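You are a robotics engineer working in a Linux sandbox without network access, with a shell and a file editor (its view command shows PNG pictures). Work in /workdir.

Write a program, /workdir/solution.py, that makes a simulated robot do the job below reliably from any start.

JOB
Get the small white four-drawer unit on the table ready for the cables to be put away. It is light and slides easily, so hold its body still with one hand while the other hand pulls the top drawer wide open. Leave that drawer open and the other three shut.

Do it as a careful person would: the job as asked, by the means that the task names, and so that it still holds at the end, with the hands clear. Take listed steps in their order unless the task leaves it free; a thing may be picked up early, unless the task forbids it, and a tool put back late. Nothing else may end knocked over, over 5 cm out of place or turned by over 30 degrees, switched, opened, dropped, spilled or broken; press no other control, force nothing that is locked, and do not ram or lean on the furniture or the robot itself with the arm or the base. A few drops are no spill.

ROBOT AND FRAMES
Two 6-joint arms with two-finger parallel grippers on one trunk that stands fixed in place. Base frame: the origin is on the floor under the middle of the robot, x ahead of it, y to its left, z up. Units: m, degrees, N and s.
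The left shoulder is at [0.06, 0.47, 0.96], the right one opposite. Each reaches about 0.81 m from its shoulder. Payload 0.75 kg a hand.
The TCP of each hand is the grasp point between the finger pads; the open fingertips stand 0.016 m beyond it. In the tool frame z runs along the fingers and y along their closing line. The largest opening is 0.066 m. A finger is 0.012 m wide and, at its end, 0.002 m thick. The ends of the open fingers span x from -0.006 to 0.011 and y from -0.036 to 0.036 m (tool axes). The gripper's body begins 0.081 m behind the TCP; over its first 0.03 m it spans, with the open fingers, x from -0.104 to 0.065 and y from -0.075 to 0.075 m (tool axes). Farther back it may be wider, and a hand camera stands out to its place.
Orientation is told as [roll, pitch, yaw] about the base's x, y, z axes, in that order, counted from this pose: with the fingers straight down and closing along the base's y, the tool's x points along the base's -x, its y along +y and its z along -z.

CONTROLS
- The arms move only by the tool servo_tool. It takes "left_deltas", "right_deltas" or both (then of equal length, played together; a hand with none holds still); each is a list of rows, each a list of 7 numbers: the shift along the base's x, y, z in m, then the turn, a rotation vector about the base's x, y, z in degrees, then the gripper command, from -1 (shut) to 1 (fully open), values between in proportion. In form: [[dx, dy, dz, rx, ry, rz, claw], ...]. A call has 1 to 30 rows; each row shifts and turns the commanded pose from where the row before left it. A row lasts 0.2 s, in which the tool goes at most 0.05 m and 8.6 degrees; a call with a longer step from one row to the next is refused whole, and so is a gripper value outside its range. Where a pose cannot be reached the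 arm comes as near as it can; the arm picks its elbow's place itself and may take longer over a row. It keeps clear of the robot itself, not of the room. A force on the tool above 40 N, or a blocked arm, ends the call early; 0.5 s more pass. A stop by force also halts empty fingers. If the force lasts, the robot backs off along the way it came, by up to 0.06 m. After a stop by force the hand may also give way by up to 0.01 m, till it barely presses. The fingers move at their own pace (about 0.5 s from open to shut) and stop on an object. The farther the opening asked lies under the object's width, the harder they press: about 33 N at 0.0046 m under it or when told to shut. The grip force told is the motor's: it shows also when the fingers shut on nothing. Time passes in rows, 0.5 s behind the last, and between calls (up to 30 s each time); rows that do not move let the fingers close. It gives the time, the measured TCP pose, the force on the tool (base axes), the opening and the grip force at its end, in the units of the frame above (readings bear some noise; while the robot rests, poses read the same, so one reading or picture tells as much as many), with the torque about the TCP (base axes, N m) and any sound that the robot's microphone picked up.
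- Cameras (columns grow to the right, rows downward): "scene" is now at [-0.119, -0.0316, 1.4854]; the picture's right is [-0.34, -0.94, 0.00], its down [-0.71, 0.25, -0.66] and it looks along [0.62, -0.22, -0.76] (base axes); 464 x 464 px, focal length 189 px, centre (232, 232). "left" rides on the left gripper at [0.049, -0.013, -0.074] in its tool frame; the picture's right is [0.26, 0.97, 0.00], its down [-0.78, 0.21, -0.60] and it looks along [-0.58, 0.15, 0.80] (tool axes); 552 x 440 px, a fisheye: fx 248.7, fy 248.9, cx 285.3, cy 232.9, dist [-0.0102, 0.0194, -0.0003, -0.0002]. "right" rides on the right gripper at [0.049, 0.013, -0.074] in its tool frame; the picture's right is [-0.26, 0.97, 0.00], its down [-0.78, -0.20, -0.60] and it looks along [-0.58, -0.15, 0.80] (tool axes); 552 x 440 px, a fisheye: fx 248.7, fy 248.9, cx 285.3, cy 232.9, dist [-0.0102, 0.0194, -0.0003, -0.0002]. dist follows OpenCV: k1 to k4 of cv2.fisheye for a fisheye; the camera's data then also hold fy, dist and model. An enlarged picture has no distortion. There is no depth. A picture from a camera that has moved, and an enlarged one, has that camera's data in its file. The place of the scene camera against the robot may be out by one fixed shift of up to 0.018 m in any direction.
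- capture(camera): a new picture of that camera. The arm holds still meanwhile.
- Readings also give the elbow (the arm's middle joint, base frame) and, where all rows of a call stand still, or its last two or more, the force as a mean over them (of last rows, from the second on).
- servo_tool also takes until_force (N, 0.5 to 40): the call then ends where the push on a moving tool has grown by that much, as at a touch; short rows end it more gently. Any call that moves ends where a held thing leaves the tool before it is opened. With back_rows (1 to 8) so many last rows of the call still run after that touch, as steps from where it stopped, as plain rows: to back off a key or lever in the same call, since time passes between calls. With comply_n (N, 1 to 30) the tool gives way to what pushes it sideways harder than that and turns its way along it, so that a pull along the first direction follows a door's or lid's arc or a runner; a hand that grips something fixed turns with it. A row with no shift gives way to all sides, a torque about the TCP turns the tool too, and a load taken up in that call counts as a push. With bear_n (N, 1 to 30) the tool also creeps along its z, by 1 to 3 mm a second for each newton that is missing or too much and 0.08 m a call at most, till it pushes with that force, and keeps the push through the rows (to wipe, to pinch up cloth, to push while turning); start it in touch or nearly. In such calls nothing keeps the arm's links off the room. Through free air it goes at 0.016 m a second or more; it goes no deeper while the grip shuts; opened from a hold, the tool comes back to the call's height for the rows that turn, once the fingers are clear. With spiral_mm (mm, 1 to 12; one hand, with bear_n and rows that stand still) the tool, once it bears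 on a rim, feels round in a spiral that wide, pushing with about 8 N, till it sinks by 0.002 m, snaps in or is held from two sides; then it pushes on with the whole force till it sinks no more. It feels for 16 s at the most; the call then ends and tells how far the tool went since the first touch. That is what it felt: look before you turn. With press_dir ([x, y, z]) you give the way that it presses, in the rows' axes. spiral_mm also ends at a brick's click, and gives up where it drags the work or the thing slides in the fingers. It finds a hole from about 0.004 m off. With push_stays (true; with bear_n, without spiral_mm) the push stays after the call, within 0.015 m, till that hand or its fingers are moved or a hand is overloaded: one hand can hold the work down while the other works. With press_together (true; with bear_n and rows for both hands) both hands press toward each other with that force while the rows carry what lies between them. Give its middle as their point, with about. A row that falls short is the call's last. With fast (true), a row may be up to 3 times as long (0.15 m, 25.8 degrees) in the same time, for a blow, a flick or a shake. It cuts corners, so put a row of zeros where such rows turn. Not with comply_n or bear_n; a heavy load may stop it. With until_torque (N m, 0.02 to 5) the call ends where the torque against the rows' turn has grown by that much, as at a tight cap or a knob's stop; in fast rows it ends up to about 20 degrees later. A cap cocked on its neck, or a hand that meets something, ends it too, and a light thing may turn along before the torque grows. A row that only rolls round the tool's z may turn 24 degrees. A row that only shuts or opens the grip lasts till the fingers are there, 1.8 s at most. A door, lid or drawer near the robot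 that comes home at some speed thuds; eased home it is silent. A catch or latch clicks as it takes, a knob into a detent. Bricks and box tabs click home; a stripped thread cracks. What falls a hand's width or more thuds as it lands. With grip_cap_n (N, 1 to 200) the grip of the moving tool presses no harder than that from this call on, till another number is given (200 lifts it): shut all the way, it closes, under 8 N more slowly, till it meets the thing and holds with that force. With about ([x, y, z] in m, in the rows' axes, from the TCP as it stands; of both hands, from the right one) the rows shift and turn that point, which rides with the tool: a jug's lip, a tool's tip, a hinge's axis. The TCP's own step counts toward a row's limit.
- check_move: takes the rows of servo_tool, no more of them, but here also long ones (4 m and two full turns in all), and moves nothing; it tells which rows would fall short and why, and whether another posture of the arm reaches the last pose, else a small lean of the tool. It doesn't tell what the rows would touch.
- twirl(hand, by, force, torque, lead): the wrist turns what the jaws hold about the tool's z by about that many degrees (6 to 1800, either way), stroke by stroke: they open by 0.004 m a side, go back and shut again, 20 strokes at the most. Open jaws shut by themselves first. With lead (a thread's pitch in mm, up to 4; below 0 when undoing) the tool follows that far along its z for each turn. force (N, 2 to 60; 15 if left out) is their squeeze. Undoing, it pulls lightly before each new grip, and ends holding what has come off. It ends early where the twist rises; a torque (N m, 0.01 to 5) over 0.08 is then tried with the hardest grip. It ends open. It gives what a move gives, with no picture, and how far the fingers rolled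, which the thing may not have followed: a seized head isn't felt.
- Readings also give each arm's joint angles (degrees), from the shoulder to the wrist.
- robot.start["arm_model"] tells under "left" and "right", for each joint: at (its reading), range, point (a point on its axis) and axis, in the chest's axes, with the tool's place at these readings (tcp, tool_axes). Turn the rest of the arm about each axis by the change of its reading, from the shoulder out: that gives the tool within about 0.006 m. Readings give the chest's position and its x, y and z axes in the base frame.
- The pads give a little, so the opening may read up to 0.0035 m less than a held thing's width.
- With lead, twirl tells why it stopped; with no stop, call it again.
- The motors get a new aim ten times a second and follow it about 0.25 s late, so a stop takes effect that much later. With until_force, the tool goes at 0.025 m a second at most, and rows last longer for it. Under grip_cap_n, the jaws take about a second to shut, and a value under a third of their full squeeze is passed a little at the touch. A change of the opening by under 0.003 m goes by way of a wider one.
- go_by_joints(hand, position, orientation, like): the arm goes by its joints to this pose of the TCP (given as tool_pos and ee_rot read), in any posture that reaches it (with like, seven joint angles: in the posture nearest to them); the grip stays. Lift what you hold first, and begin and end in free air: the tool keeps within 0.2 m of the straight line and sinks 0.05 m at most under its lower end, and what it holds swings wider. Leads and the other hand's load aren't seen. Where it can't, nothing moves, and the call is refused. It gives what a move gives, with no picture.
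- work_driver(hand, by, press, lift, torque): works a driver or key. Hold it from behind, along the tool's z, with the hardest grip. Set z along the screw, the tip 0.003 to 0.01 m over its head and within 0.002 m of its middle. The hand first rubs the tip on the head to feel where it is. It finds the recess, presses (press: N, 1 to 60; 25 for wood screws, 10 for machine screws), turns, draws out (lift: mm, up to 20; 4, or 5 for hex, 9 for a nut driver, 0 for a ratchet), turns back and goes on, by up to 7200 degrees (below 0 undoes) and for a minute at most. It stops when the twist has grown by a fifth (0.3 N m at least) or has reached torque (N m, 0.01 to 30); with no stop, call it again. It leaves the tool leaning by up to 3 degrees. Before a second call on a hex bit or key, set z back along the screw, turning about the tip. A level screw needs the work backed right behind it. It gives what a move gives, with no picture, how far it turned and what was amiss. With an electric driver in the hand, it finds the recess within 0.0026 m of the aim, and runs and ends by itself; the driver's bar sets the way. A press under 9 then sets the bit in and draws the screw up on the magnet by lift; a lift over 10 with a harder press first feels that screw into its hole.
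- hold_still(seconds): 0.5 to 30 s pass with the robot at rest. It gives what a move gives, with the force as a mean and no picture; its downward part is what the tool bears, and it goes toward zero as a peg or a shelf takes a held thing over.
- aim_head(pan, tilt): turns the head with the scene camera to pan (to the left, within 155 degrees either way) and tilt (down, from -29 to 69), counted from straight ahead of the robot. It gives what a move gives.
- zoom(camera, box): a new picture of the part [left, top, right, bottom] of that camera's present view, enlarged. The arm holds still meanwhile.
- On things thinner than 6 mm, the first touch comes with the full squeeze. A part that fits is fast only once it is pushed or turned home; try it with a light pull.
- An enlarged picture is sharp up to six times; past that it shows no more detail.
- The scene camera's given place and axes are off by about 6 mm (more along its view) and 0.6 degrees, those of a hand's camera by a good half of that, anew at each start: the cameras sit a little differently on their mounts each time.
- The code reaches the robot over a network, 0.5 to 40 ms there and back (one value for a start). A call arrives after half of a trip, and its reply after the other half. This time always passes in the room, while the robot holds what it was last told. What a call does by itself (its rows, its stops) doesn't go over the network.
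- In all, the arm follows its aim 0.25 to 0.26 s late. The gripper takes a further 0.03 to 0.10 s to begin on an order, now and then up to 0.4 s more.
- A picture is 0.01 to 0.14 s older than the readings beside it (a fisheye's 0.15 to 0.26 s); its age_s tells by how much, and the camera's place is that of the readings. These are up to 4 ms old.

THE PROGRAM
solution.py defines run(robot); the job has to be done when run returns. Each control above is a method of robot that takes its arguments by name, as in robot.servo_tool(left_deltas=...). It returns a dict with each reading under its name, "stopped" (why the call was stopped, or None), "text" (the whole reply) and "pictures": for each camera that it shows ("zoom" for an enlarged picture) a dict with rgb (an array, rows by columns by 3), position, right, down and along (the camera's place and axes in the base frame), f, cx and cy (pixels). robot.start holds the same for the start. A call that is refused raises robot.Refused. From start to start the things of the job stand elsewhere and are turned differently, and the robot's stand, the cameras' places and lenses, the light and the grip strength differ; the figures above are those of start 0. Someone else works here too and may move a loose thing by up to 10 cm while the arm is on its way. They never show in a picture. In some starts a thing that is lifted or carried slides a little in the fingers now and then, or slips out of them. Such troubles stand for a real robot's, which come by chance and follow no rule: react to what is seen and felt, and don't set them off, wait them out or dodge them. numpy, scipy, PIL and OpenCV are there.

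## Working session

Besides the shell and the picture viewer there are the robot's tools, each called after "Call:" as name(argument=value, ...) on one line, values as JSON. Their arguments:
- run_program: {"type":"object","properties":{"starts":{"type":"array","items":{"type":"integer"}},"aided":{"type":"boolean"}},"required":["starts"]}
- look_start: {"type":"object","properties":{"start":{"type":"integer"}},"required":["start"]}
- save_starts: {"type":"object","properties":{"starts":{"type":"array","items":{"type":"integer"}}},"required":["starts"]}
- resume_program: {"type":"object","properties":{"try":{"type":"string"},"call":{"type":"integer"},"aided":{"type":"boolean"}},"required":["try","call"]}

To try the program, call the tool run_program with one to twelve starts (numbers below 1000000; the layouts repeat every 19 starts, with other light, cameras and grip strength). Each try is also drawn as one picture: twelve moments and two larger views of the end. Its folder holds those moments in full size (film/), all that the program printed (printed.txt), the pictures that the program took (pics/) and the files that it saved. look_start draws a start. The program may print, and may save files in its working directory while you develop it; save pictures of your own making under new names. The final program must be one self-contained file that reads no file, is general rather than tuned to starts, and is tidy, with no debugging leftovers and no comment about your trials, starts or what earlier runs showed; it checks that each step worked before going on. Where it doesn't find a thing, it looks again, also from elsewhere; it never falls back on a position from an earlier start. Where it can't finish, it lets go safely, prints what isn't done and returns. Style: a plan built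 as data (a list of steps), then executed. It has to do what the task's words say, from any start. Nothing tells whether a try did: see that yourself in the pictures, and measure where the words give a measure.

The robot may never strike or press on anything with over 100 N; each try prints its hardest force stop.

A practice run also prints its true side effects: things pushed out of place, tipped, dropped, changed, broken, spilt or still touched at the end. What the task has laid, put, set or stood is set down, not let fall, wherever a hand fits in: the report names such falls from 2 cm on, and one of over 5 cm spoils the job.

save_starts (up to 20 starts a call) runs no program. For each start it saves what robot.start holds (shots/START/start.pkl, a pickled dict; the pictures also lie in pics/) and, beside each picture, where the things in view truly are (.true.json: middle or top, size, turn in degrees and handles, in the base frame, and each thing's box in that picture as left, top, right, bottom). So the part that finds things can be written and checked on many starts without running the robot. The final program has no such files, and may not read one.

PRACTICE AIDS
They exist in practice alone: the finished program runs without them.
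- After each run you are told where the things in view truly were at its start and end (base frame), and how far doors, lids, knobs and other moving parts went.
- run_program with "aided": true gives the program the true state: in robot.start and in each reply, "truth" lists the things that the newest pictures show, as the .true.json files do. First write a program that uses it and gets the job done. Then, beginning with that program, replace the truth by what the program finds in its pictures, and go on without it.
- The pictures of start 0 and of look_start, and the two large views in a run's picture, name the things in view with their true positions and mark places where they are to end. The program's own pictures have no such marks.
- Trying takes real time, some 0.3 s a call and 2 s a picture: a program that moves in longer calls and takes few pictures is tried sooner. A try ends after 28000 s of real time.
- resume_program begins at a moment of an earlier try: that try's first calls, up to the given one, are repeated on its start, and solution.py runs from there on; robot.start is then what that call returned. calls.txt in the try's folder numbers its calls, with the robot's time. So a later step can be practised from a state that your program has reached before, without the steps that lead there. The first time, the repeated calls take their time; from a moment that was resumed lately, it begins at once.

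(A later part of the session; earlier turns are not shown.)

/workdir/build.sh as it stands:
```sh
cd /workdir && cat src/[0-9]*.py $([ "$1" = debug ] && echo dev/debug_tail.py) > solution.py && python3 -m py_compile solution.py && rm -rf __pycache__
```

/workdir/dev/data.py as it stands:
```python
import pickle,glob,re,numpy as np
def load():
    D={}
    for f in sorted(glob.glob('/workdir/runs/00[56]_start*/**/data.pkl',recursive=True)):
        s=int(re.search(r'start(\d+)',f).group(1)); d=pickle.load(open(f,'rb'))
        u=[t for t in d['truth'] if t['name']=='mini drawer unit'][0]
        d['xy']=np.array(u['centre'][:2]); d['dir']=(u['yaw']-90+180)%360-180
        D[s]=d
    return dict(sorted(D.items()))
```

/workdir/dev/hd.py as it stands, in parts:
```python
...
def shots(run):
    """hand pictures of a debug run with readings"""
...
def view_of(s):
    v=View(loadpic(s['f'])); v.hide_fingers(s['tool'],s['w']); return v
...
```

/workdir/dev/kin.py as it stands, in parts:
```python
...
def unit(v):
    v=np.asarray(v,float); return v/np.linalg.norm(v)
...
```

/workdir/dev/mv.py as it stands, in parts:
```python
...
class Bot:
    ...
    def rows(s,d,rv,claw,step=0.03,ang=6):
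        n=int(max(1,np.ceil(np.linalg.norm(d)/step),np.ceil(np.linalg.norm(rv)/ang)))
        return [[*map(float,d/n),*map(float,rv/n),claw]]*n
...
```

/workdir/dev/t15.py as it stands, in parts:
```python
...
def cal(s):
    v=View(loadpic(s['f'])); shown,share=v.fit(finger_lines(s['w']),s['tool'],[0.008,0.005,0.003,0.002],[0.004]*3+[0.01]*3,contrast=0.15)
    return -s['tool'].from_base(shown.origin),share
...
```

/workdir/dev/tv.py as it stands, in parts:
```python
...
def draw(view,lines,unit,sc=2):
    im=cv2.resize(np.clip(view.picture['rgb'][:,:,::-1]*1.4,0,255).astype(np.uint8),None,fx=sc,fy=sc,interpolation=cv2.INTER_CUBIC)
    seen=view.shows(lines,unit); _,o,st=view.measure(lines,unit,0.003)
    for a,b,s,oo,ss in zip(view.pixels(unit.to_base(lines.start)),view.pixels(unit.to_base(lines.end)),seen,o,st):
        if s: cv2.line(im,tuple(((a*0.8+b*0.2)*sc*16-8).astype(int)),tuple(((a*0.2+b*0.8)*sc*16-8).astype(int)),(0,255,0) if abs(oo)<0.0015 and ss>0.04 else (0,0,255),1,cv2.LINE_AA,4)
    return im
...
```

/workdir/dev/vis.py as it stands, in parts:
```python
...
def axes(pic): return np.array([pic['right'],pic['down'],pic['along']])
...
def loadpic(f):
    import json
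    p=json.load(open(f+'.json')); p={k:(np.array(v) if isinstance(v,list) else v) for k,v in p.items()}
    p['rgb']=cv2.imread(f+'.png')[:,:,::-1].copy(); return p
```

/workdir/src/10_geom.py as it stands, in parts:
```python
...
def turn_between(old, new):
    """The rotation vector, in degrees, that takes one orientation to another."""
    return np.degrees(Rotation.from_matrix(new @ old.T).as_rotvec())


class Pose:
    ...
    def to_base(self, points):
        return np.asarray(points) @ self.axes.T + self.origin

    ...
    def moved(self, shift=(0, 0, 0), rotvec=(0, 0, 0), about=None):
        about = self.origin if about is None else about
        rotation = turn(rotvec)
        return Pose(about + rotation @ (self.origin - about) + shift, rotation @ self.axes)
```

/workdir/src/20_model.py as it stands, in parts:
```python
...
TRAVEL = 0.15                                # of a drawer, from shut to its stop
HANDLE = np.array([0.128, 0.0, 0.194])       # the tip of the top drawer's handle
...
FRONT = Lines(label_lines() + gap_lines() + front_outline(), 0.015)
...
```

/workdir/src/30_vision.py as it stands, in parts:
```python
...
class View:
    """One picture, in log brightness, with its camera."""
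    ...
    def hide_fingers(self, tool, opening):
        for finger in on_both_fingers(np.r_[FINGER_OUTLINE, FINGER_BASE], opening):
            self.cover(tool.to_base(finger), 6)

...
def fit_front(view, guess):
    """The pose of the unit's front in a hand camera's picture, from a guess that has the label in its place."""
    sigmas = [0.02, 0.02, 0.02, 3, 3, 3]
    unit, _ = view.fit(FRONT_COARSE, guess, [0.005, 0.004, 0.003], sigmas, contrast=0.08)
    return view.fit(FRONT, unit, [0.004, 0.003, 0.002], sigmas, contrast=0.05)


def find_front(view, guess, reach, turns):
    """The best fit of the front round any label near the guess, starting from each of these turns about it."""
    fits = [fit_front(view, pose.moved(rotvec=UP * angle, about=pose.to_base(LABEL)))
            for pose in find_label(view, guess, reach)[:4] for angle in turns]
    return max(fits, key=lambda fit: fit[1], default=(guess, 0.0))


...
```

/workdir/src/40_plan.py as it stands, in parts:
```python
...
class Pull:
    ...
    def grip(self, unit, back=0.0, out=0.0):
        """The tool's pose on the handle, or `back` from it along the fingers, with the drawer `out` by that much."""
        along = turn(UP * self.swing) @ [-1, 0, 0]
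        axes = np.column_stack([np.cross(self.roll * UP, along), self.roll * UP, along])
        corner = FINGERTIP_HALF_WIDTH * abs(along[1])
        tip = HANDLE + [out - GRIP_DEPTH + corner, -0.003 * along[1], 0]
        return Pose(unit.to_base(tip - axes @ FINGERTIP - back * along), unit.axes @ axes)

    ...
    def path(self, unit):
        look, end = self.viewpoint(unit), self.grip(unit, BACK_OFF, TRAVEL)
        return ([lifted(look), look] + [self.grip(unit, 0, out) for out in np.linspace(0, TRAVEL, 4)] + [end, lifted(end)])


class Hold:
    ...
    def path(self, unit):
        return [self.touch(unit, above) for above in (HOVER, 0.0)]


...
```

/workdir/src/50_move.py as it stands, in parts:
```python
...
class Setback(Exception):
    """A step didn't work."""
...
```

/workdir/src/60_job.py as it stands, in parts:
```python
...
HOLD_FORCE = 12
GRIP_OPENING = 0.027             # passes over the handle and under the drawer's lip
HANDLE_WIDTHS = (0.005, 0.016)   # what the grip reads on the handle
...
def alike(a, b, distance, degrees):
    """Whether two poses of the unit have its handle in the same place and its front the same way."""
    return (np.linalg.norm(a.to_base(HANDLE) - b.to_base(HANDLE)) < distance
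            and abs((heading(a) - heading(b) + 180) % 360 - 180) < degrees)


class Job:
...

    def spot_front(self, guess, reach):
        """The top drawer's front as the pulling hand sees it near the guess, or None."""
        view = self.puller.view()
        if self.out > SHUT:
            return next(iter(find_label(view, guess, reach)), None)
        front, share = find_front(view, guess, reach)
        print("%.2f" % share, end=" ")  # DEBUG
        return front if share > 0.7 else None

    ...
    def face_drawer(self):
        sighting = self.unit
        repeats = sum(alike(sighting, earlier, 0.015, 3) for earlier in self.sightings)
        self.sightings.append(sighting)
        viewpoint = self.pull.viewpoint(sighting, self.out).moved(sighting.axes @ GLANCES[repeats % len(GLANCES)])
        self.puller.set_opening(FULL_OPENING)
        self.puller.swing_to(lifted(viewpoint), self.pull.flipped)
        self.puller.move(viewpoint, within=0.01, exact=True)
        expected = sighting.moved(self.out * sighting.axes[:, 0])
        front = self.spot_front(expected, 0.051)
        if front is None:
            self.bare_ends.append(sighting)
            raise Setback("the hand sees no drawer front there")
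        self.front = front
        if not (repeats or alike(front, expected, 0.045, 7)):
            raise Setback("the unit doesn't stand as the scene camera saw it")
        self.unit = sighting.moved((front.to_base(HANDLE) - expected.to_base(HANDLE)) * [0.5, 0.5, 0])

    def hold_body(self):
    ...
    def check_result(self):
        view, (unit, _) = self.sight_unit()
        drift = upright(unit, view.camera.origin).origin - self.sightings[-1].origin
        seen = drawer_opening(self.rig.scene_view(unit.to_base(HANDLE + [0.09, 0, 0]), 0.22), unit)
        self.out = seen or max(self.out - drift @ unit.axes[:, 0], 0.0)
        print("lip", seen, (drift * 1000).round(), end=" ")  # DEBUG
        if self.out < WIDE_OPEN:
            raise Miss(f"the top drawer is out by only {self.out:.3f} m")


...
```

```bash
cd /workdir && cat dev/hd.py; echo ------; cat dev/t17.py; echo ------; cat dev/lg.py; echo -----; cat dev/t10.py; ls runs | tr '\n' ' '; ls runs/012_start38
```

```text
import sys,time,glob,re,os,json; sys.path.insert(0,'dev')
from tv import *
from vis import loadpic
from tp import L
from kin import rot_of
def shots(run):
    """hand pictures of a debug run with readings"""
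    log=pickle.load(open(glob.glob(f'runs/{run}/**/log.pkl',recursive=True)[0],'rb'))
    s=int(re.search(r'start(\d+)',run).group(1)); x,y,d=L[s%19]; unit=Pose([x,y,.75],turn(UP*d))
    out=[]; now={}; k={'left':1,'right':1}
    for i,(n,kw,r) in enumerate(log,1):
        now.update(r)
        if n=='capture' and kw['camera']!='scene':
            h=kw['camera']; f=sorted(glob.glob(f'runs/{run}/pics/*_{h}.png'))[k[h]][:-4]; k[h]+=1
            tool=Pose(now[h+'_tool_pos'],rot_of(now[h+'_ee_rot'])); out.append(dict(f=f,hand=h,tool=tool,w=now[h+'_grip_width'],unit=unit,call=i))
    return out
def view_of(s):
    v=View(loadpic(s['f'])); v.hide_fingers(s['tool'],s['w']); return v
if __name__=='__main__':
    ims=[]
    for run in sys.argv[1:]:
        for s in shots(run)[1:5]:
            v=view_of(s); u,q=find_front(v,s['unit'],0.03)
            print(s['f'],(u.to_base(HANDLE)-s['unit'].to_base(HANDLE))@s['unit'].axes*1000,turn_between(s['unit'].axes,u.axes)@s['unit'].axes,'%.2f'%q)
            im=draw(v,FRONT,u,1.5); cv2.circle(im,tuple((v.pixels(u.to_base(HANDLE))*1.5).astype(int)),3,(255,0,255),-1)
            ims.append(im[:520,160:760])
    cv2.imwrite('dev/m.png',np.vstack([np.hstack(ims[i:i+4]) for i in range(0,len(ims),4)]))
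------
import sys,os; os.environ['OMP_NUM_THREADS']='1'; os.environ['OPENBLAS_NUM_THREADS']='1'; sys.path.insert(0,'dev')
from t15 import *
from multiprocessing import Pool
cv2.setNumThreads(1)
def job(run):
    S=shots(run); u=S[0]['unit']; mount=(np.zeros(3),0); rng=np.random.default_rng(1); res=[]
    if run=='012_start38': 
        o=[]
        for s in S:
            t=time.time(); e=u if s['hand']=='right' else u.moved(rotvec=UP*180)
            f,q=find_front(view_of(s),e,.1,(0,-6,6,-12,12)); o.append('%s %.2f %s %s %.1fs'%(s['hand'],q,(f.to_base(HANDLE)-e.to_base(HANDLE))@e.axes*1e3,turn_between(e.axes,f.axes),time.time()-t))
        return '\n'.join(o),[]
    f_=u; qs=[]; X=[]
    for k,s in enumerate(S[:-1]):
        if s['w']<.06: break
        m=cal(s)
        if m[1]>max(mount[1],.6): mount=m
    for k,s in enumerate(S[:-1]):
        if s['w']<.02: break
        v=View(loadpic(s['f'])); v.camera=v.camera.moved(s['tool'].axes@mount[0]); v.hide_fingers(s['tool'],s['w'])
        if s['w']<.06: f_,q=fit_front(v,f_)
        else: f_,q=find_front(v,f_,*((0.021,(0,-4,4)) if k else (.1,(0,-6,6,-12,12))))
        qs.append(q); X.append((f_.to_base(HANDLE)-u.to_base(HANDLE))@u.axes*1e3)
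        if s['w']>.06: last=v,f_
    X=np.array(X); v,f_=last
    P=np.array([(find_front(v,f_.moved(rng.normal(0,.003,3),rng.normal(0,1.5,3),f_.to_base(HANDLE)),.015,(0,-4,4))[0].to_base(HANDLE)-f_.to_base(HANDLE))@u.axes*1e3 for _ in range(6)])
    return '%-12s q %s x %s scatter %s'%(run,(np.array(qs)*100).round().astype(int),X[:,0],P.std(0)),P.std(0)
with Pool() as p: R=p.map(job,[f.split('/')[1] for f in sorted(glob.glob('runs/%s*/log.pkl'%sys.argv[1]))],1)
print('\n'.join(r[0] for r in R)); print(np.mean([r[1] for r in R if len(r[1])],0))
------
import sys,pickle,glob,numpy as np
np.set_printoptions(precision=1,suppress=True,linewidth=220)
f=glob.glob(f'/workdir/runs/{sys.argv[1]}/**/log.pkl',recursive=True)[0]
log=pickle.load(open(f,'rb')); a=int(sys.argv[2]) if len(sys.argv)>2 else 0; b=int(sys.argv[3]) if len(sys.argv)>3 else 999
last={}
for i,(n,kw,r) in enumerate(log,1):
    hs=[h for h in ('left','right') if h+'_deltas' in kw or kw.get('hand')==h]
    if a<=i<=b:
        if not hs: print(i,n)
        for h in hs:
            d=np.sum(kw[h+'_deltas'],0) if h+'_deltas' in kw else np.zeros(7)
            p=np.array(r[h+'_tool_pos']); q=np.array(r[h+'_joint angles'])[[0,1,3,4,5,6]]
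            lp,lq=last.get(h,(p,q))
            print(i,n[:5],h[0],'cmd',d[:3]*1e3,d[3:6],'got',(p-lp)*1e3,'dq',q-lq,'F',r[h+'_force'],'w',r[h+'_grip_width'],r['stopped'] or '')
    for h in ('left','right'):
        if h+'_tool_pos' in r: last[h]=(np.array(r[h+'_tool_pos']),np.array(r[h+'_joint angles'])[[0,1,3,4,5,6]])
-----
import sys,os; os.environ['OMP_NUM_THREADS']='1'; os.environ['OPENBLAS_NUM_THREADS']='1'; sys.path.insert(0,'dev')
from hd import *
from multiprocessing import Pool
cv2.setNumThreads(1)
np.set_printoptions(precision=0,suppress=True,linewidth=200)
D=load()
items=[(str(s),D[s]['wide'],D[s]['near'],Pose([*D[s]['xy'],.75],turn(UP*D[s]['dir']))) for s in D]
for f in sorted(glob.glob('runs/01[01]*/log.pkl')):
    run=f.split('/')[1]; Z=sorted(glob.glob(f'runs/{run}/pics/*zoom.png')); items.append((run,loadpic(Z[0][:-4]),loadpic(Z[1][:-4]),shots(run)[0]['unit']))
def job(i):
    s,w,n,t=items[i]; v=View(w); u,q0=max((fit_body(v,g) for g in top_candidates(v)),key=lambda f:f[1])
    v=View(n); u,q=settle_body(v,u)
    if u.axes[:,0]@t.axes[:,0]<0: u=u.moved(rotvec=u.axes[:,2]*180)
    return u.origin,u.axes,q
with Pool() as p: R=p.map(job,range(len(items)))
pickle.dump((items,R),open('dev/R.pkl','wb'))
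002_start1 003_start3 004_start1 005_start0 005_start1 005_start10 005_start11 005_start2 005_start3 005_start4 005_start5 005_start6 005_start7 005_start8 005_start9 006_start12 006_start13 006_start14 006_start15 006_start16 006_start17 006_start18 006_start19 006_start27 007_start20 008_start1 009_start1 009_start16 009_start4 009_start5 010_start1 010_start13 010_start16 010_start3 010_start4 010_start7 011_start21 011_start22 011_start23 011_start24 011_start25 011_start26 011_start28 011_start32 011_start35 011_start36 012_start24 012_start38 012_start39 012_start43 012_start46 012_start48 012_start49 012_start50 012_start52 012_start53 012_start56 calls.txt
film
film.png
log.pkl
pics
printed.txt
solution.py
```

```bash
cd /workdir && cat dev/t15.py | head -30; cat dev/tv.py | head -20; cat > dev/t18.py <<'EOF'
import sys,os; os.environ['OMP_NUM_THREADS']='1'; os.environ['OPENBLAS_NUM_THREADS']='1'; sys.path.insert(0,'dev')
from t15 import *
from multiprocessing import Pool
cv2.setNumThreads(1)
np.set_printoptions(precision=1,suppress=True,linewidth=220)
def job(run):
    S=shots(run); u=S[0]['unit']; mount=(np.zeros(3),0)
    if run=='012_start38': return None
    f_=u; rows=[]
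    for k,s in enumerate(S[:-1]):
        if s['w']<.06: break
        m=cal(s)
        if m[1]>max(mount[1],.6): mount=m
    for k,s in enumerate(S[:-1]):
        if s['w']<.02: break
        v=View(loadpic(s['f'])); v.camera=v.camera.moved(s['tool'].axes@mount[0]); v.hide_fingers(s['tool'],s['w'])
        if s['w']<.06: f_,q=fit_front(v,f_)
        else: f_,q=find_front(v,f_,*((0.021,(0,-4,4)) if k else (.1,(0,-6,6,-12,12))))
        E=turn_between(f_.axes,u.axes)
        T=s['tool'].origin; H=f_.to_base(HANDLE); H0=u.to_base(HANDLE)
        rows.append(np.r_[(T-H0)@u.axes*1e3,(H-H0)@u.axes*1e3,E@u.axes,q,s['w']])
    return run,np.array(rows)
with Pool() as p: R=[r for r in p.map(job,[f.split('/')[1] for f in sorted(glob.glob('runs/%s*/log.pkl'%sys.argv[1]))],1) if r]
pickle.dump(R,open('dev/R18.pkl','wb'))
EOF
time python3 dev/t18.py '01[012]'; cat > dev/t19.py <<'EOF'
import pickle,numpy as np
np.set_printoptions(precision=1,suppress=True,linewidth=220)
R=pickle.load(open('dev/R18.pkl','rb'))
A=[];B=[]
for run,r in R:
    o=r[r[:,10]>.06]
    i=np.nonzero(o[:,0]>.6*o[0,0]+20)[0][-1] if (o[:,0]>.6*o[0,0]+20).any() else 0
    E=np.radians(o[:,6:9].mean(0))
    a,b=o[i+1],o[-1]
    s=''
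    for a,b in ((o[i],o[i+1]),(o[i+1],o[-1])):
        dT=b[:3]-a[:3]; dH=b[3:6]-a[3:6]
        pred=np.cross(E,dT)*-1
        s+=' | dT %s dH %s pred %s'%(dT.round(),dH,-pred*-1)
        A.append(np.r_[dH,pred,np.linalg.norm(dT)])
    print(run[4:],'E',np.degrees(E),'sd',o[:,6:9].std(0),s)
A=np.array(A)
for sl in (slice(0,None,2),slice(1,None,2)):
  for k in range(3):
    x,y=A[sl,3+k],A[sl,k]
    print(k,'rms %.2f mean %.2f'%(np.sqrt((y**2).mean()),y.mean()),'corr %.2f'%np.corrcoef(x,y)[0,1],'slope %.2f'%np.polyfit(x,y,1)[0],'resid %.2f %.2f'%(np.sqrt(((y-x)**2).mean()),np.sqrt(((y+x)**2).mean())))
EOF
python3 dev/t19.py
```

```text
import sys; sys.path.insert(0,'dev')
from hd import *
exec(open('src/40_plan.py').read())
np.set_printoptions(precision=1,suppress=True,linewidth=200,sign=' ')
def cal(s):
    v=View(loadpic(s['f'])); shown,share=v.fit(finger_lines(s['w']),s['tool'],[0.008,0.005,0.003,0.002],[0.004]*3+[0.01]*3,contrast=0.15)
    return -s['tool'].from_base(shown.origin),share
if __name__=='__main__':
  for run in sys.argv[1:]:
    S=shots(run); u=S[0]['unit']; f_=u; log=pickle.load(open(f'runs/{run}/log.pkl','rb')); mount=(np.zeros(3),0); ims=[]; print(run)
    for k,s in enumerate(S[:-1]):
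        m=cal(s)
        if m[1]>max(mount[1],.6): mount=m
        v=View(loadpic(s['f'])); v.camera=v.camera.moved(s['tool'].axes@mount[0]); v.hide_fingers(s['tool'],s['w'])
        f_,q=find_front(v,f_,0.021 if k else .051); t=s['tool']; H=f_.to_base(HANDLE)
        txt='%d %.2f mount %s %.2f handle %s rot %s tip-handle %s'%(s['call'],q,m[0]*1e3,m[1],(H-u.to_base(HANDLE))@u.axes*1e3,turn_between(u.axes,f_.axes)@u.axes,(t.to_base(FINGERTIP)-H)@u.axes*1e3)
        nxt=log[s['call']+1][2] if s['call']+2<len(log) else {}
        h=s['hand']
        if abs(nxt.get(h+'_grip_width',0)-.027)<.002:
            t=Pose(nxt[h+'_tool_pos'],rot_of(nxt[h+'_ee_rot'])); txt+=' -> at grip %s w %.4f'%((t.to_base(FINGERTIP)-H)@u.axes*1e3,log[s['call']+2][2][h+'_grip_width'])
            r2=log[s['call']+2][2]; t2=Pose(r2[h+'_tool_pos'],rot_of(r2[h+'_ee_rot'])); txt+=' shut %s'%((t2.to_base(FINGERTIP)-H)@u.axes*1e3)
            im=draw(v,FRONT,f_,2); cv2.circle(im,tuple((v.pixels(H)*2).astype(int)),3,(255,0,255),-1); ims.append(im[:600,300:900])
        print(txt)
  cv2.imwrite('dev/m.png',np.hstack(ims))
import sys,time; sys.path.insert(0,'dev')
for f in ['10_geom','20_model','30_vision']: exec(open(f'src/{f}.py').read())
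from data import *
np.set_printoptions(precision=1,suppress=True,linewidth=200)
def draw(view,lines,unit,sc=2):
    im=cv2.resize(np.clip(view.picture['rgb'][:,:,::-1]*1.4,0,255).astype(np.uint8),None,fx=sc,fy=sc,interpolation=cv2.INTER_CUBIC)
    seen=view.shows(lines,unit); _,o,st=view.measure(lines,unit,0.003)
    for a,b,s,oo,ss in zip(view.pixels(unit.to_base(lines.start)),view.pixels(unit.to_base(lines.end)),seen,o,st):
        if s: cv2.line(im,tuple(((a*0.8+b*0.2)*sc*16-8).astype(int)),tuple(((a*0.2+b*0.8)*sc*16-8).astype(int)),(0,255,0) if abs(oo)<0.0015 and ss>0.04 else (0,0,255),1,cv2.LINE_AA,4)
    return im
def head(u): return np.degrees(np.arctan2(u.axes[1,0],u.axes[0,0]))
if __name__=='__main__':
    D=load(); F={}
    for s,d in D.items():
        t=time.time(); v=View(d['wide']); C=top_candidates(v); t1=time.time()-t
        R=[fit_body(v,c) for c in C]; q=np.array([r[1] for r in R]); i=q.argmax(); u=R[i][0]
        other=max([r[1] for r in R if np.linalg.norm(v.pixels(r[0].to_base(UP*.2))-v.pixels(u.to_base(UP*.2)))>2]+[0])
        vn=View(d['near']); u2,q2=settle_body(vn,u)
        if abs((head(u2)-d['dir']+180)%360-180)>90: u2=u2.moved(rotvec=u2.axes[:,2]*180)
        F[s]=u2
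start1 E [ 1.2  3.3 -0.7] sd [0.1 0.8 1.4]  | dT [-87.   9.   5.] dH [-0.1 -0.7 -2.1] pred [-0.4 -1.  -5.3] | dT [-32.   1.  -5.] dH [ 2.1  0.5 -0.9] pred [ 0.3 -0.5 -1.9]
start13 E [-0.6 -0.7 -0.4] sd [0.  0.3 1. ]  | dT [-69.   9.   0.] dH [-5.8  0.5 -1.5] pred [-0.1 -0.5  0.9] | dT [-39. -12.  -2.] dH [-0.6  0.8 -0. ] pred [ 0.1 -0.3  0.3]
start16 E [-1.9 -2.2  0.6] sd [0.2 1.7 0.3]  | dT [-94. -27.  -3.] dH [-2.  -0.6  1.5] pred [-0.4  1.1  2.7] | dT [-29.  22.  -2.] dH [-6.7  0.  -0.3] pred [0.2 0.4 1.9]
start3 E [-1.5 -3.   1.6] sd [0.2 1.1 0.9]  | dT [-95. -27. -19.] dH [-2.8 -2.8  2.2] pred [-1.8  3.1  4.3] | dT [-42.   6.   8.] dH [-0.4  1.1  1.2] pred [0.6 1.  2.4]
start4 E [-0.9  2.4 -2.7] sd [0.3 2.3 1.6]  | dT [-111.  -44.   -5.] dH [2.8 0.5 6.5] pred [ 2.3 -5.1 -5.4] | dT [-18.  26.   1.] dH [ 1.2  0.5 -0.5] pred [-1.3 -0.9 -0.4]
start7 E [ 3.2 -0.9  8.5] sd [0.1 0.4 3.1]  | dT [-98.  19.   8.] dH [-2.8 -1.8  2.8] pred [ 3.  14.9  0.5] | dT [-36. -17.   1.] dH [ 0.6  1.1 -1.5] pred [-2.6  5.4  1.6]
start21 E [ 0.  -4.   3.2] sd [0.4 0.7 1.1]  | dT [-50.   5.  -9.] dH [-2.4 -0.3 -0.4] pred [-0.3  2.8  3.5] | dT [-34.   1.   1.] dH [-2.1 -0.6 -0.4] pred [0.1 1.9 2.4]
start22 E [-1.1 -2.8  0.9] sd [0.3 0.9 0.9]  | dT [-53. -22. -15.] dH [-0.9 -1.3  0.5] pred [-1.1  1.1  2.2] | dT [-41.   8.   6.] dH [-1.6  0.4  2. ] pred [0.4 0.5 2.2]
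start23 E [-0.6  2.6 -3.1] sd [0.2 1.  0.8]  | dT [-101.  -46.   -2.] dH [-0.   1.6  5.7] pred [ 2.5 -5.4 -5.1] | dT [-22.  29.   6.] dH [1.6 2.2 0.3] pred [-1.9 -1.2 -0.7]
real	0m22.701s
user	0m42.838s
sys	0m1.087s
Traceback (most recent call last):
  File "/workdir/dev/t19.py", line 9, in <module>
    a,b=o[i+1],o[-1]
        ~^^^^^
IndexError: index 1 is out of bounds for axis 0 with size 1
```

```bash
cd /workdir && sed -i 's/^    i=np.nonzero.*/    if len(o)<4: continue\n&/; s/pred=np.cross(E,dT)\*-1/pred=np.cross(E,dT)/' dev/t19.py && python3 dev/t19.py
```

```text
start1 E [ 1.2  3.3 -0.7] sd [0.1 0.8 1.4]  | dT [-87.   9.   5.] dH [-0.1 -0.7 -2.1] pred [0.4 1.  5.3] | dT [-32.   1.  -5.] dH [ 2.1  0.5 -0.9] pred [-0.3  0.5  1.9]
start13 E [-0.6 -0.7 -0.4] sd [0.  0.3 1. ]  | dT [-69.   9.   0.] dH [-5.8  0.5 -1.5] pred [ 0.1  0.5 -0.9] | dT [-39. -12.  -2.] dH [-0.6  0.8 -0. ] pred [-0.1  0.3 -0.3]
start16 E [-1.9 -2.2  0.6] sd [0.2 1.7 0.3]  | dT [-94. -27.  -3.] dH [-2.  -0.6  1.5] pred [ 0.4 -1.1 -2.7] | dT [-29.  22.  -2.] dH [-6.7  0.  -0.3] pred [-0.2 -0.4 -1.9]
start3 E [-1.5 -3.   1.6] sd [0.2 1.1 0.9]  | dT [-95. -27. -19.] dH [-2.8 -2.8  2.2] pred [ 1.8 -3.1 -4.3] | dT [-42.   6.   8.] dH [-0.4  1.1  1.2] pred [-0.6 -1.  -2.4]
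start4 E [-0.9  2.4 -2.7] sd [0.3 2.3 1.6]  | dT [-111.  -44.   -5.] dH [2.8 0.5 6.5] pred [-2.3  5.1  5.4] | dT [-18.  26.   1.] dH [ 1.2  0.5 -0.5] pred [1.3 0.9 0.4]
start7 E [ 3.2 -0.9  8.5] sd [0.1 0.4 3.1]  | dT [-98.  19.   8.] dH [-2.8 -1.8  2.8] pred [ -3.  -14.9  -0.5] | dT [-36. -17.   1.] dH [ 0.6  1.1 -1.5] pred [ 2.6 -5.4 -1.6]
start21 E [ 0.  -4.   3.2] sd [0.4 0.7 1.1]  | dT [-50.   5.  -9.] dH [-2.4 -0.3 -0.4] pred [ 0.3 -2.8 -3.5] | dT [-34.   1.   1.] dH [-2.1 -0.6 -0.4] pred [-0.1 -1.9 -2.4]
start22 E [-1.1 -2.8  0.9] sd [0.3 0.9 0.9]  | dT [-53. -22. -15.] dH [-0.9 -1.3  0.5] pred [ 1.1 -1.1 -2.2] | dT [-41.   8.   6.] dH [-1.6  0.4  2. ] pred [-0.4 -0.5 -2.2]
start23 E [-0.6  2.6 -3.1] sd [0.2 1.  0.8]  | dT [-101.  -46.   -2.] dH [-0.   1.6  5.7] pred [-2.5  5.4  5.1] | dT [-22.  29.   6.] dH [1.6 2.2 0.3] pred [1.9 1.2 0.7]
start25 E [ 1.7  3.7 -1.1] sd [0.4 1.3 0.7]  | dT [-113.  -22.  -12.] dH [0.1 0.9 5.1] pred [-1.2  2.6  6.6] | dT [-21.  28.   4.] dH [1.6 0.5 1.8] pred [0.8 0.3 2.2]
start26 E [ 3.6 -2.2  3.2] sd [0.3 1.9 1.5]  | dT [-76.  40.  -6.] dH [-1.   0.4  3.9] pred [-2.  -3.9 -0.5] | dT [-34. -16.   9.] dH [-0.9 -1.7 -1.2] pred [ 0.5 -2.5 -2.3]
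start28 E [ 0.2 -1.7  3. ] sd [0.3 1.2 0.9]  | dT [-101.  -36.   22.] dH [-1.7 -3.4 -7.3] pred [ 1.2 -5.3 -3.1] | dT [-23.  25. -12.] dH [ 5.4 -1.2 -1.9] pred [-0.9 -1.1 -0.6]
start32 E [-1.2 -0.3  1.1] sd [0.1 0.6 1.8]  | dT [-76.   9.   4.] dH [-0.2  3.7 -1.1] pred [-0.2 -1.3 -0.6] | dT [-36. -12.  -4.] dH [-6.2 -0.7 -0.6] pred [ 0.2 -0.8  0. ]
start35 E [-1.  -4.3 -0.3] sd [0.3 2.1 1.1]  | dT [-93. -50.  -5.] dH [-3.7 -4.1  1.4] pred [ 0.1  0.4 -6.1] | dT [-30.  22.  -0.] dH [-0.7  1.3 -0.3] pred [ 0.1  0.2 -2.6]
start36 E [-2.5 -2.4  3.2] sd [0.1 0.2 1. ]  | dT [-72.  -1.  10.] dH [-6.6 -1.7 -4.5] pred [-0.3 -3.6 -3. ] | dT [-40.  -0.  -2.] dH [-0.4 -1.1 -2. ] pred [ 0.1 -2.4 -1.7]
start24 E [1.6 1.1 3.4] sd [0.2 1.1 1.3]  | dT [-52.  16.   3.] dH [-0.7 -2.6  1.2] pred [-0.9 -3.2  1.5] | dT [-37.  -9.   0.] dH [-2.5 -1.6 -1.2] pred [ 0.5 -2.2  0.5]
start39 E [ 1.3  4.2 -2. ] sd [0.1 0.7 1.3]  | dT [-74. -13.   3.] dH [-1.1  0.5 -1.5] pred [-0.2  2.5  5.1] | dT [-35.   1.  -3.] dH [ 1.2  0.3 -0.8] pred [-0.2  1.3  2.6]
start43 E [1.1 0.7 5.2] sd [0.3 0.6 1.4]  | dT [-62.  26.   2.] dH [ 0.  -0.9  0.6] pred [-2.4 -5.6  1.3] | dT [-35.  -0.   0.] dH [-0.1 -1.5  0.4] pred [ 0.  -3.2  0.4]
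start46 E [ 1.9 -0.7  6. ] sd [0.3 1.7 4.1]  | dT [-83. -10.  -1.] dH [2.9 4.  0.1] pred [ 1.1 -8.6 -1.3] | dT [-34.   5.  -2.] dH [-0.8  0.9 -0.3] pred [-0.5 -3.5 -0.2]
start48 E [ 1.8 -3.8  2.6] sd [0.3 1.  0.9]  | dT [-72.   7.   4.] dH [-1.9 -2.2 -0.7] pred [-0.6 -3.4 -4.5] | dT [-39.  -1.   2.] dH [-1.8 -0.7 -2.2] pred [-0.1 -1.8 -2.6]
start49 E [-2.8 -1.1 -1.1] sd [0.1 0.4 1.2]  | dT [-67. -20. -25.] dH [-4.2 -1.   4.9] pred [ 0.1  0.1 -0.4] | dT [-39.  -0.   8.] dH [-1.7  2.1  1.9] pred [-0.2  1.1 -0.8]
start50 E [ 3.1 -3.3  4. ] sd [0.5 1.1 1.1]  | dT [-71.   3.  -7.] dH [-1.9 -3.3  0.9] pred [ 0.2 -4.5 -4. ] | dT [-39.  -3.   5.] dH [-1.5  0.3 -0.4] pred [-0.1 -3.  -2.4]
start52 E [2.9 1.  1.4] sd [0.1 0.2 0.6]  | dT [-73. -21.   4.] dH [ 0.6 -1.9 -2.1] pred [ 0.6 -2.   0.3] | dT [-33.  -2.  -4.] dH [-0.2 -0.8 -0.3] pred [-0.  -0.6  0.5]
start53 E [ 0.7 -3.7  2.2] sd [0.1 0.5 0.5]  | dT [-62.  10. -10.] dH [-1.6 -0.7 -0.9] pred [ 0.2 -2.2 -3.8] | dT [-34.   1.   1.] dH [-1.1  0.3  0.1] pred [-0.1 -1.3 -2.2]
start56 E [ 2.7 -0.1  2.4] sd [0.2 1.1 2.5]  | dT [-80.  58.   3.] dH [-3.1 -4.3  4.7] pred [-2.4 -3.5  2.5] | dT [-30. -33.   2.] dH [ 1.  -4.6 -2.3] pred [ 1.4 -1.4 -1.6]
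0 rms 2.65 mean -1.52 corr -0.12 slope -0.20 resid 2.88 3.08
1 rms 2.24 mean -0.85 corr 0.21 slope 0.11 resid 4.40 5.82
2 rms 3.29 mean 0.79 corr 0.40 slope 0.36 resid 3.87 5.67
0 rms 2.47 mean -0.58 corr 0.13 slope 0.40 resid 2.56 2.64
1 rms 1.40 mean -0.08 corr 0.33 slope 0.28 resid 2.04 2.73
2 rms 1.24 mean -0.38 corr 0.13 slope 0.10 resid 1.86 2.36
```

```bash
cd /workdir && python3 - <<'EOF'
import re
p='src/60_job.py'; s=open(p).read()
s=s.replace("GRIP_OPENING = 0.027 ","GRIP_OPENING = 0.024 ")
s=s.replace('''    def spot_front(self, guess, reach):
''','''    def spot_front(self, guess, reach, turns=(0, -4, 4)):
''')
s=s.replace("find_front(view, guess, reach)","find_front(view, guess, reach, turns)")
s=s.replace("return front if share > 0.7 else None","return front if share > 0.68 else None")
s=s.replace("front = self.spot_front(expected, 0.051)","front = self.spot_front(expected, 0.1, (0, -6, 6, -12, 12))")
s=s.replace('''        if not (repeats or alike(front, expected, 0.045, 7)):
            raise Setback("the unit doesn't stand as the scene camera saw it")
        self.unit = sighting.moved((front.to_base(HANDLE) - expected.to_base(HANDLE)) * [0.5, 0.5, 0])
''','''        if alike(front, expected, 0.045, 7):
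            self.unit = sighting.moved((front.to_base(HANDLE) - expected.to_base(HANDLE)) * [0.5, 0.5, 0])
        elif not repeats:
            raise Setback("the unit doesn't stand as the scene camera saw it")
''')
s=s.replace("self.out = seen or max(self.out - drift @ unit.axes[:, 0], 0.0)","self.out = np.clip(seen or self.out - drift @ unit.axes[:, 0], 0.0, TRAVEL)")
open(p,'w').write(s)
p='src/40_plan.py'; s=open(p).read()
s=s.replace("-0.003 * along[1], 0]","-0.003 * along[1], -0.001]")
open(p,'w').write(s)
EOF
sh build.sh debug; sed -i "s/runs\/01\[01\]\*/runs\/01[012]*/" dev/t10.py; python3 dev/t10.py; cat dev/t11.py; python3 dev/t11.py | tail -60
```

```text
import sys; sys.path.insert(0,'dev')
from hd import *
items,R=pickle.load(open('dev/R.pkl','rb')); E=[]
st=np.linspace(-.015,.015,11); sh=np.stack(np.meshgrid([0],st,st),-1).reshape(-1,3)
for (s,w,n,t),(o,a,q) in zip(items,R):
    u=Pose(o,a); v=View(n); top=u.to_base(UP*HEIGHT); ray=top-v.camera.origin; ray/=ray[2]
    e=[np.linalg.norm((top-al*ray*(top[2]-.979)-t.origin)[:2])*1e3 for al in (0,.25,.5,.75,1)]; E.append(e)
    print('%-12s'%s,np.round(e),['%.2f'%label_contrast(v,x,sh@x.axes.T).max() if v.shows(LABEL_ONLY,x).any() else '-' for x in (u,u.moved(rotvec=u.axes[:,2]*180))])
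print(np.mean(E,0),np.max(E,0))
0            [6. 6. 6. 6. 6.] ['-', '-']
1            [16. 17. 18. 20. 22.] ['-', '-']
2            [16. 11.  7.  5.  8.] ['0.76', '-']
3            [19. 17. 15. 13. 11.] ['0.77', '-']
4            [8. 8. 7. 7. 8.] ['-', '0.13']
5            [25. 21. 17. 13. 10.] ['0.40', '-']
6            [ 8.  9. 10. 11. 12.] ['-', '0.13']
7            [23. 23. 23. 23. 24.] ['-', '0.10']
8            [15. 14. 12. 11. 11.] ['-', '-']
9            [ 6.  7. 10. 13. 16.] ['-', '-']
10           [12. 11. 11. 10. 10.] ['-', '-']
11           [17. 13. 10.  7.  7.] ['0.75', '-']
12           [16. 16. 15. 14. 13.] ['-', '-']
13           [9. 7. 4. 2. 1.] ['0.06', '-']
14           [16. 15. 15. 15. 16.] ['-', '-']
15           [ 8.  9. 10. 12. 13.] ['0.85', '-']
16           [12. 13. 15. 17. 18.] ['1.05', '-']
17           [6. 5. 5. 6. 6.] ['0.11', '-']
18           [22. 19. 16. 13. 11.] ['1.01', '-']
19           [11. 11. 10. 10.  9.] ['-', '-']
27           [8. 8. 7. 7. 6.] ['-', '-']
010_start1   [16. 17. 18. 20. 22.] ['-', '-']
010_start13  [11.  8.  5.  3.  1.] ['0.06', '-']
010_start16  [12. 13. 15. 16. 18.] ['1.05', '-']
010_start3   [19. 17. 15. 13. 11.] ['0.78', '-']
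010_start4   [8. 7. 7. 7. 8.] ['-', '0.11']
010_start7   [23. 23. 23. 23. 24.] ['-', '0.11']
011_start21  [22. 22. 22. 22. 23.] ['0.77', '-']
011_start22  [18. 19. 21. 23. 24.] ['0.85', '-']
011_start23  [7. 7. 8. 8. 8.] ['-', '0.14']
011_start24  [44. 38. 32. 26. 21.] ['0.43', '-']
011_start25  [17. 17. 16. 17. 17.] ['-', '0.18']
011_start26  [9. 7. 4. 2. 0.] ['-', '0.06']
011_start28  [19. 18. 17. 16. 16.] ['-', '-']
011_start32  [ 9. 10. 10. 11. 12.] ['0.06', '-']
011_start35  [ 9. 11. 14. 16. 19.] ['1.23', '-']
011_start36  [7. 7. 7. 7. 7.] ['0.12', '-']
012_start24  [38. 33. 29. 24. 20.] ['0.47', '-']
012_start38  [16. 15. 15. 14. 13.] ['-', '-']
012_start39  [17. 17. 17. 17. 16.] ['-', '-']
012_start43  [29. 22. 17. 14. 15.] ['0.36', '-']
012_start46  [16. 16. 16. 16. 16.] ['-', '-']
012_start48  [16. 17. 18. 20. 22.] ['-', '-']
012_start49  [22. 21. 19. 18. 17.] ['0.73', '-']
012_start50  [7. 5. 4. 4. 4.] ['-', '-']
012_start52  [18. 17. 16. 15. 14.] ['-', '-']
012_start53  [14. 13. 12. 11. 10.] ['0.78', '-']
012_start56  [9. 8. 8. 8. 7.] ['0.85', '-']
[15. 14. 14. 13. 13.] [44. 38. 32. 26. 24.]
```

Call:
run_program(starts=[38,0,19,57])

```text
start 38: the program ran to its end; ended at 109 s after 70 calls; force stops 0; side effects: none; picture: runs/013_start38/film.png
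truly, at the start (base frame, m): mini drawer unit middle [0.348, -0.06, 0.864], turned 15.0 degrees; top mini drawer middle [0.352, -0.078, 0.927], slid to 0.0 (shut 0.0, open 0.15); second mini drawer middle [0.352, -0.078, 0.874], slid to 0.0 (shut 0.0, open 0.15); grey cable middle [0.489, 0.479, 0.753]; ivory cable middle [0.552, 0.447, 0.752]; beige cable usb-a plug middle [0.504, 0.338, 0.754], turned 132.0 degrees; thin white cable middle [0.51, 0.607, 0.752]; third mini drawer middle [0.352, -0.078, 0.822], slid to 0.0 (shut 0.0, open 0.15); grey cable usb-a plug middle [0.516, 0.621, 0.754], turned -89.0 degrees; thin white cable usb-c plug middle [0.477, 0.658, 0.753], turned 4.0 degrees; beige cable usb-c plug middle [0.577, 0.353, 0.753], turned -104.0 degrees; thick white cable usb-c plug middle [0.597, 0.38, 0.753], turned -42.0 degrees; ivory cable usb-c plug middle [0.581, 0.599, 0.753], turned 27.0 degrees; grey cable usb-c plug middle [0.627, 0.529, 0.753], turned 131.0 degrees; bottom mini drawer middle [0.352, -0.078, 0.769], slid to 0.0 (shut 0.0, open 0.15); ivory cable usb-a plug middle [0.639, 0.348, 0.754], turned -106.0 degrees
truly, at the end (base frame, m): mini drawer unit middle [0.346, -0.061, 0.864], turned 14.0 degrees; top mini drawer middle [0.385, -0.219, 0.927], slid to 0.1443 (shut 0.0, open 0.15); grey cable middle [0.489, 0.479, 0.753]
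truly, parts that move: top mini drawer slides from 0 (shut) to 150 (open) mm: 0 at the start, 0 to 144.3 on the way, 144.3 at the end; second mini drawer slides from 0 (shut) to 150 (open) mm: 0 at the start, 0 to 0 on the way, 0 at the end; third mini drawer slides from 0 (shut) to 150 (open) mm: 0 at the start, 0 to 0.5 on the way, 0.3 at the end; bottom mini drawer slides from 0 (shut) to 150 (open) mm: 0 at the start, 0 to 0.9 on the way, 0.3 at the end
s0.92 unit [ 0.361 -0.066] -75.5 right -10 (-0.06, 0) 30
0.77 Couldn't face its top drawer: the unit doesn't stand as the scene camera saw it.
s0.92 unit [ 0.361 -0.066] -75.5 right -10 (-0.06, 0) 30
0.80 0.79 0.79 0.83 0.88 0.92 w97 w96 w98 w97 out 148 s0.92 lip 0.14300000000000007 [-2. -1.  0.] Done: the top drawer stands about 0.14 m open.

start 0: the program ran to its end; ended at 146 s after 86 calls; force stops 0; side effects: none; picture: runs/013_start0/film.png
truly, at the start (base frame, m): mini drawer unit middle [0.348, -0.06, 0.864], turned 15.0 degrees; top mini drawer middle [0.352, -0.078, 0.927], slid to 0.0 (shut 0.0, open 0.15); second mini drawer middle [0.352, -0.078, 0.874], slid to 0.0 (shut 0.0, open 0.15); third mini drawer middle [0.352, -0.078, 0.822], slid to 0.0 (shut 0.0, open 0.15); bottom mini drawer middle [0.352, -0.078, 0.769], slid to 0.0 (shut 0.0, open 0.15)
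truly, at the end (base frame, m): mini drawer unit middle [0.346, -0.062, 0.864], turned 14.0 degrees; top mini drawer middle [0.385, -0.219, 0.927], slid to 0.1432 (shut 0.0, open 0.15); grey cable middle [0.489, 0.479, 0.753]
truly, parts that move: top mini drawer slides from 0 (shut) to 150 (open) mm: 0 at the start, 0 to 143.2 on the way, 143.2 at the end; second mini drawer slides from 0 (shut) to 150 (open) mm: 0 at the start, 0 to 0 on the way, 0 at the end; third mini drawer slides from 0 (shut) to 150 (open) mm: 0 at the start, 0 to 0.1 on the way, 0 at the end; bottom mini drawer slides from 0 (shut) to 150 (open) mm: 0 at the start, 0 to 0.1 on the way, 0 at the end
s0.91 unit [ 0.352 -0.065] -75.0 right -10 (-0.04, 0) 30
0.77 Couldn't face its top drawer: the unit doesn't stand as the scene camera saw it.
s0.91 unit [ 0.352 -0.065] -75.0 right -10 (-0.04, 0) 30
0.72 0.68 Couldn't hold its body still: the unit no longer stands where it stood.
s0.91 unit [ 0.352 -0.065] -75.0 right -10 (-0.04, 0) 30
0.86 0.92 0.91 0.91 0.91 0.90 w95 w96 w98 w96 out 146 s0.93 lip 0.14200000000000007 [-2. -2.  0.] Done: the top drawer stands about 0.14 m open.

start 19: the program ran to its end; ended at 108 s after 68 calls; force stops 0; side effects: none; picture: runs/013_start19/film.png
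truly, at the start (base frame, m): mini drawer unit middle [0.348, -0.06, 0.864], turned 15.0 degrees; top mini drawer middle [0.352, -0.078, 0.927], slid to 0.0 (shut 0.0, open 0.15); grey cable middle [0.489, 0.479, 0.753]; ivory cable middle [0.552, 0.447, 0.752]; beige cable usb-a plug middle [0.504, 0.338, 0.754], turned 132.0 degrees; thin white cable middle [0.51, 0.607, 0.752]; grey cable usb-a plug middle [0.516, 0.621, 0.754], turned -89.0 degrees; thin white cable usb-c plug middle [0.477, 0.658, 0.753], turned 4.0 degrees; beige cable usb-c plug middle [0.577, 0.353, 0.753], turned -104.0 degrees; thick white cable usb-c plug middle [0.597, 0.38, 0.753], turned -42.0 degrees; ivory cable usb-c plug middle [0.581, 0.599, 0.753], turned 27.0 degrees; grey cable usb-c plug middle [0.627, 0.529, 0.753], turned 131.0 degrees; power bank middle [0.637, -0.377, 0.757], turned 88.0 degrees; second mini drawer middle [0.352, -0.078, 0.874], slid to 0.0 (shut 0.0, open 0.15); ivory cable usb-a plug middle [0.639, 0.348, 0.754], turned -106.0 degrees; beige cable middle [0.594, 0.266, 0.753]
truly, at the end (base frame, m): mini drawer unit middle [0.346, -0.062, 0.864], turned 14.0 degrees; top mini drawer middle [0.385, -0.22, 0.927], slid to 0.1438 (shut 0.0, open 0.15); grey cable middle [0.489, 0.479, 0.753]
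truly, parts that move: top mini drawer slides from 0 (shut) to 150 (open) mm: 0 at the start, 0 to 143.8 on the way, 143.8 at the end; second mini drawer slides from 0 (shut) to 150 (open) mm: 0 at the start, 0 to 0 on the way, 0 at the end; third mini drawer slides from 0 (shut) to 150 (open) mm: 0 at the start, 0 to 0.6 on the way, 0.6 at the end; bottom mini drawer slides from 0 (shut) to 150 (open) mm: 0 at the start, 0 to 0.9 on the way, 0.3 at the end
s0.92 unit [ 0.34  -0.054] -75.0 right -10 (-0.04, 0) 30
0.82 Couldn't face its top drawer: the unit doesn't stand as the scene camera saw it.
s0.92 unit [ 0.34  -0.054] -75.0 right -10 (-0.04, 0) 30
0.83 0.81 0.83 0.86 0.93 0.91 w105 w99 w103 w104 out 145 s0.93 lip 0.14200000000000007 [-1. -2.  0.] Done: the top drawer stands about 0.14 m open.

start 57: the program ran to its end; ended at 109 s after 68 calls; force stops 0; side effects: none; picture: runs/013_start57/film.png
truly, at the start (base frame, m): mini drawer unit middle [0.348, -0.06, 0.864], turned 15.0 degrees; top mini drawer middle [0.352, -0.078, 0.927], slid to 0.0 (shut 0.0, open 0.15); second mini drawer middle [0.352, -0.078, 0.874], slid to 0.0 (shut 0.0, open 0.15); third mini drawer middle [0.352, -0.078, 0.822], slid to 0.0 (shut 0.0, open 0.15); bottom mini drawer middle [0.352, -0.078, 0.769], slid to 0.0 (shut 0.0, open 0.15)
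truly, at the end (base frame, m): mini drawer unit middle [0.346, -0.061, 0.864], turned 14.0 degrees; top mini drawer middle [0.385, -0.218, 0.927], slid to 0.1429 (shut 0.0, open 0.15); grey cable middle [0.489, 0.479, 0.753]
truly, parts that move: top mini drawer slides from 0 (shut) to 150 (open) mm: 0 at the start, 0 to 142.9 on the way, 142.9 at the end; second mini drawer slides from 0 (shut) to 150 (open) mm: 0 at the start, 0 to 0 on the way, 0 at the end; third mini drawer slides from 0 (shut) to 150 (open) mm: 0 at the start, 0 to 0.1 on the way, 0 at the end; bottom mini drawer slides from 0 (shut) to 150 (open) mm: 0 at the start, 0 to 0.3 on the way, 0 at the end
s0.91 unit [ 0.336 -0.051] -74.7 right -10 (-0.04, 0) 30
0.81 Couldn't face its top drawer: the unit doesn't stand as the scene camera saw it.
s0.91 unit [ 0.336 -0.051] -74.7 right -10 (-0.04, 0) 30
0.76 0.80 0.82 0.85 0.92 0.91 w93 w93 w96 w97 out 145 s0.91 lip 0.14300000000000007 [-1. -1.  0.] Done: the top drawer stands about 0.14 m open.
```

```bash
cd /workdir && cat > dev/t20.py <<'EOF'
import sys; sys.path.insert(0,'dev')
from t15 import *
ims=[]
for run in sys.argv[1:]:
    S=shots(run); u=S[0]['unit']; log=pickle.load(open(f'runs/{run}/log.pkl','rb'))
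    for s in S[:6]:
        v=view_of(s); f,q=find_front(v,u,.1,(0,-6,6,-12,12))
        print(s['call'],'%.2f'%q,(f.to_base(HANDLE)-u.to_base(HANDLE))@u.axes*1e3,turn_between(u.axes,f.axes)@u.axes,'tool',(s['tool'].origin-u.to_base(HANDLE))@u.axes*1e3,log[s['call']-2][2][s['hand']+'_joint angles'])
        ims.append(draw(v,FRONT,f,1.2)[:440,:660])
cv2.imwrite('dev/m.png',np.vstack([np.hstack(ims[i:i+3]) for i in range(0,len(ims),3)]))
EOF
python3 dev/t20.py 013_start0
```

```text
12 0.77 [-23.5 -65.  -20.6] [-3.5 -1.8 11.4] tool [142.9  -7.2   0.1] [-8.1, 29.8, 0.0, 115.5, 79.3, 97.3, 123.7]
26 0.72 [-32.  -73.1 -21. ] [-3.1  0.1  1.6] tool [141.5 -40.3  15.7] [-10.0, 24.2, 0.0, 122.5, 77.5, 98.5, 122.4]
29 0.69 [-29.  -67.8 -20.2] [-3.6 -1.4 10.9] tool [141.4 -40.2  14.7] [-10.0, 24.3, 0.0, 122.6, 77.4, 98.4, 122.4]
43 0.76 [-17.1 -63.7 -21.3] [-3.7  0.4  7.7] tool [142.4  19.5 -17.4] [-6.5, 35.4, 0.0, 108.9, 80.5, 96.8, 126.1]
46 0.84 [-21.8 -61.9 -20.6] [-3.8 -3.1 13. ] tool [142.6  20.6 -17.7] [-6.5, 35.5, 0.0, 108.6, 80.4, 96.7, 126.1]
50 0.79 [-13.3 -61.2 -21.2] [-3.7 -0.3  8.2] tool [142.8  20.9 -18.2] [-6.5, 35.6, 0.0, 108.5, 80.4, 96.6, 126.1]
```

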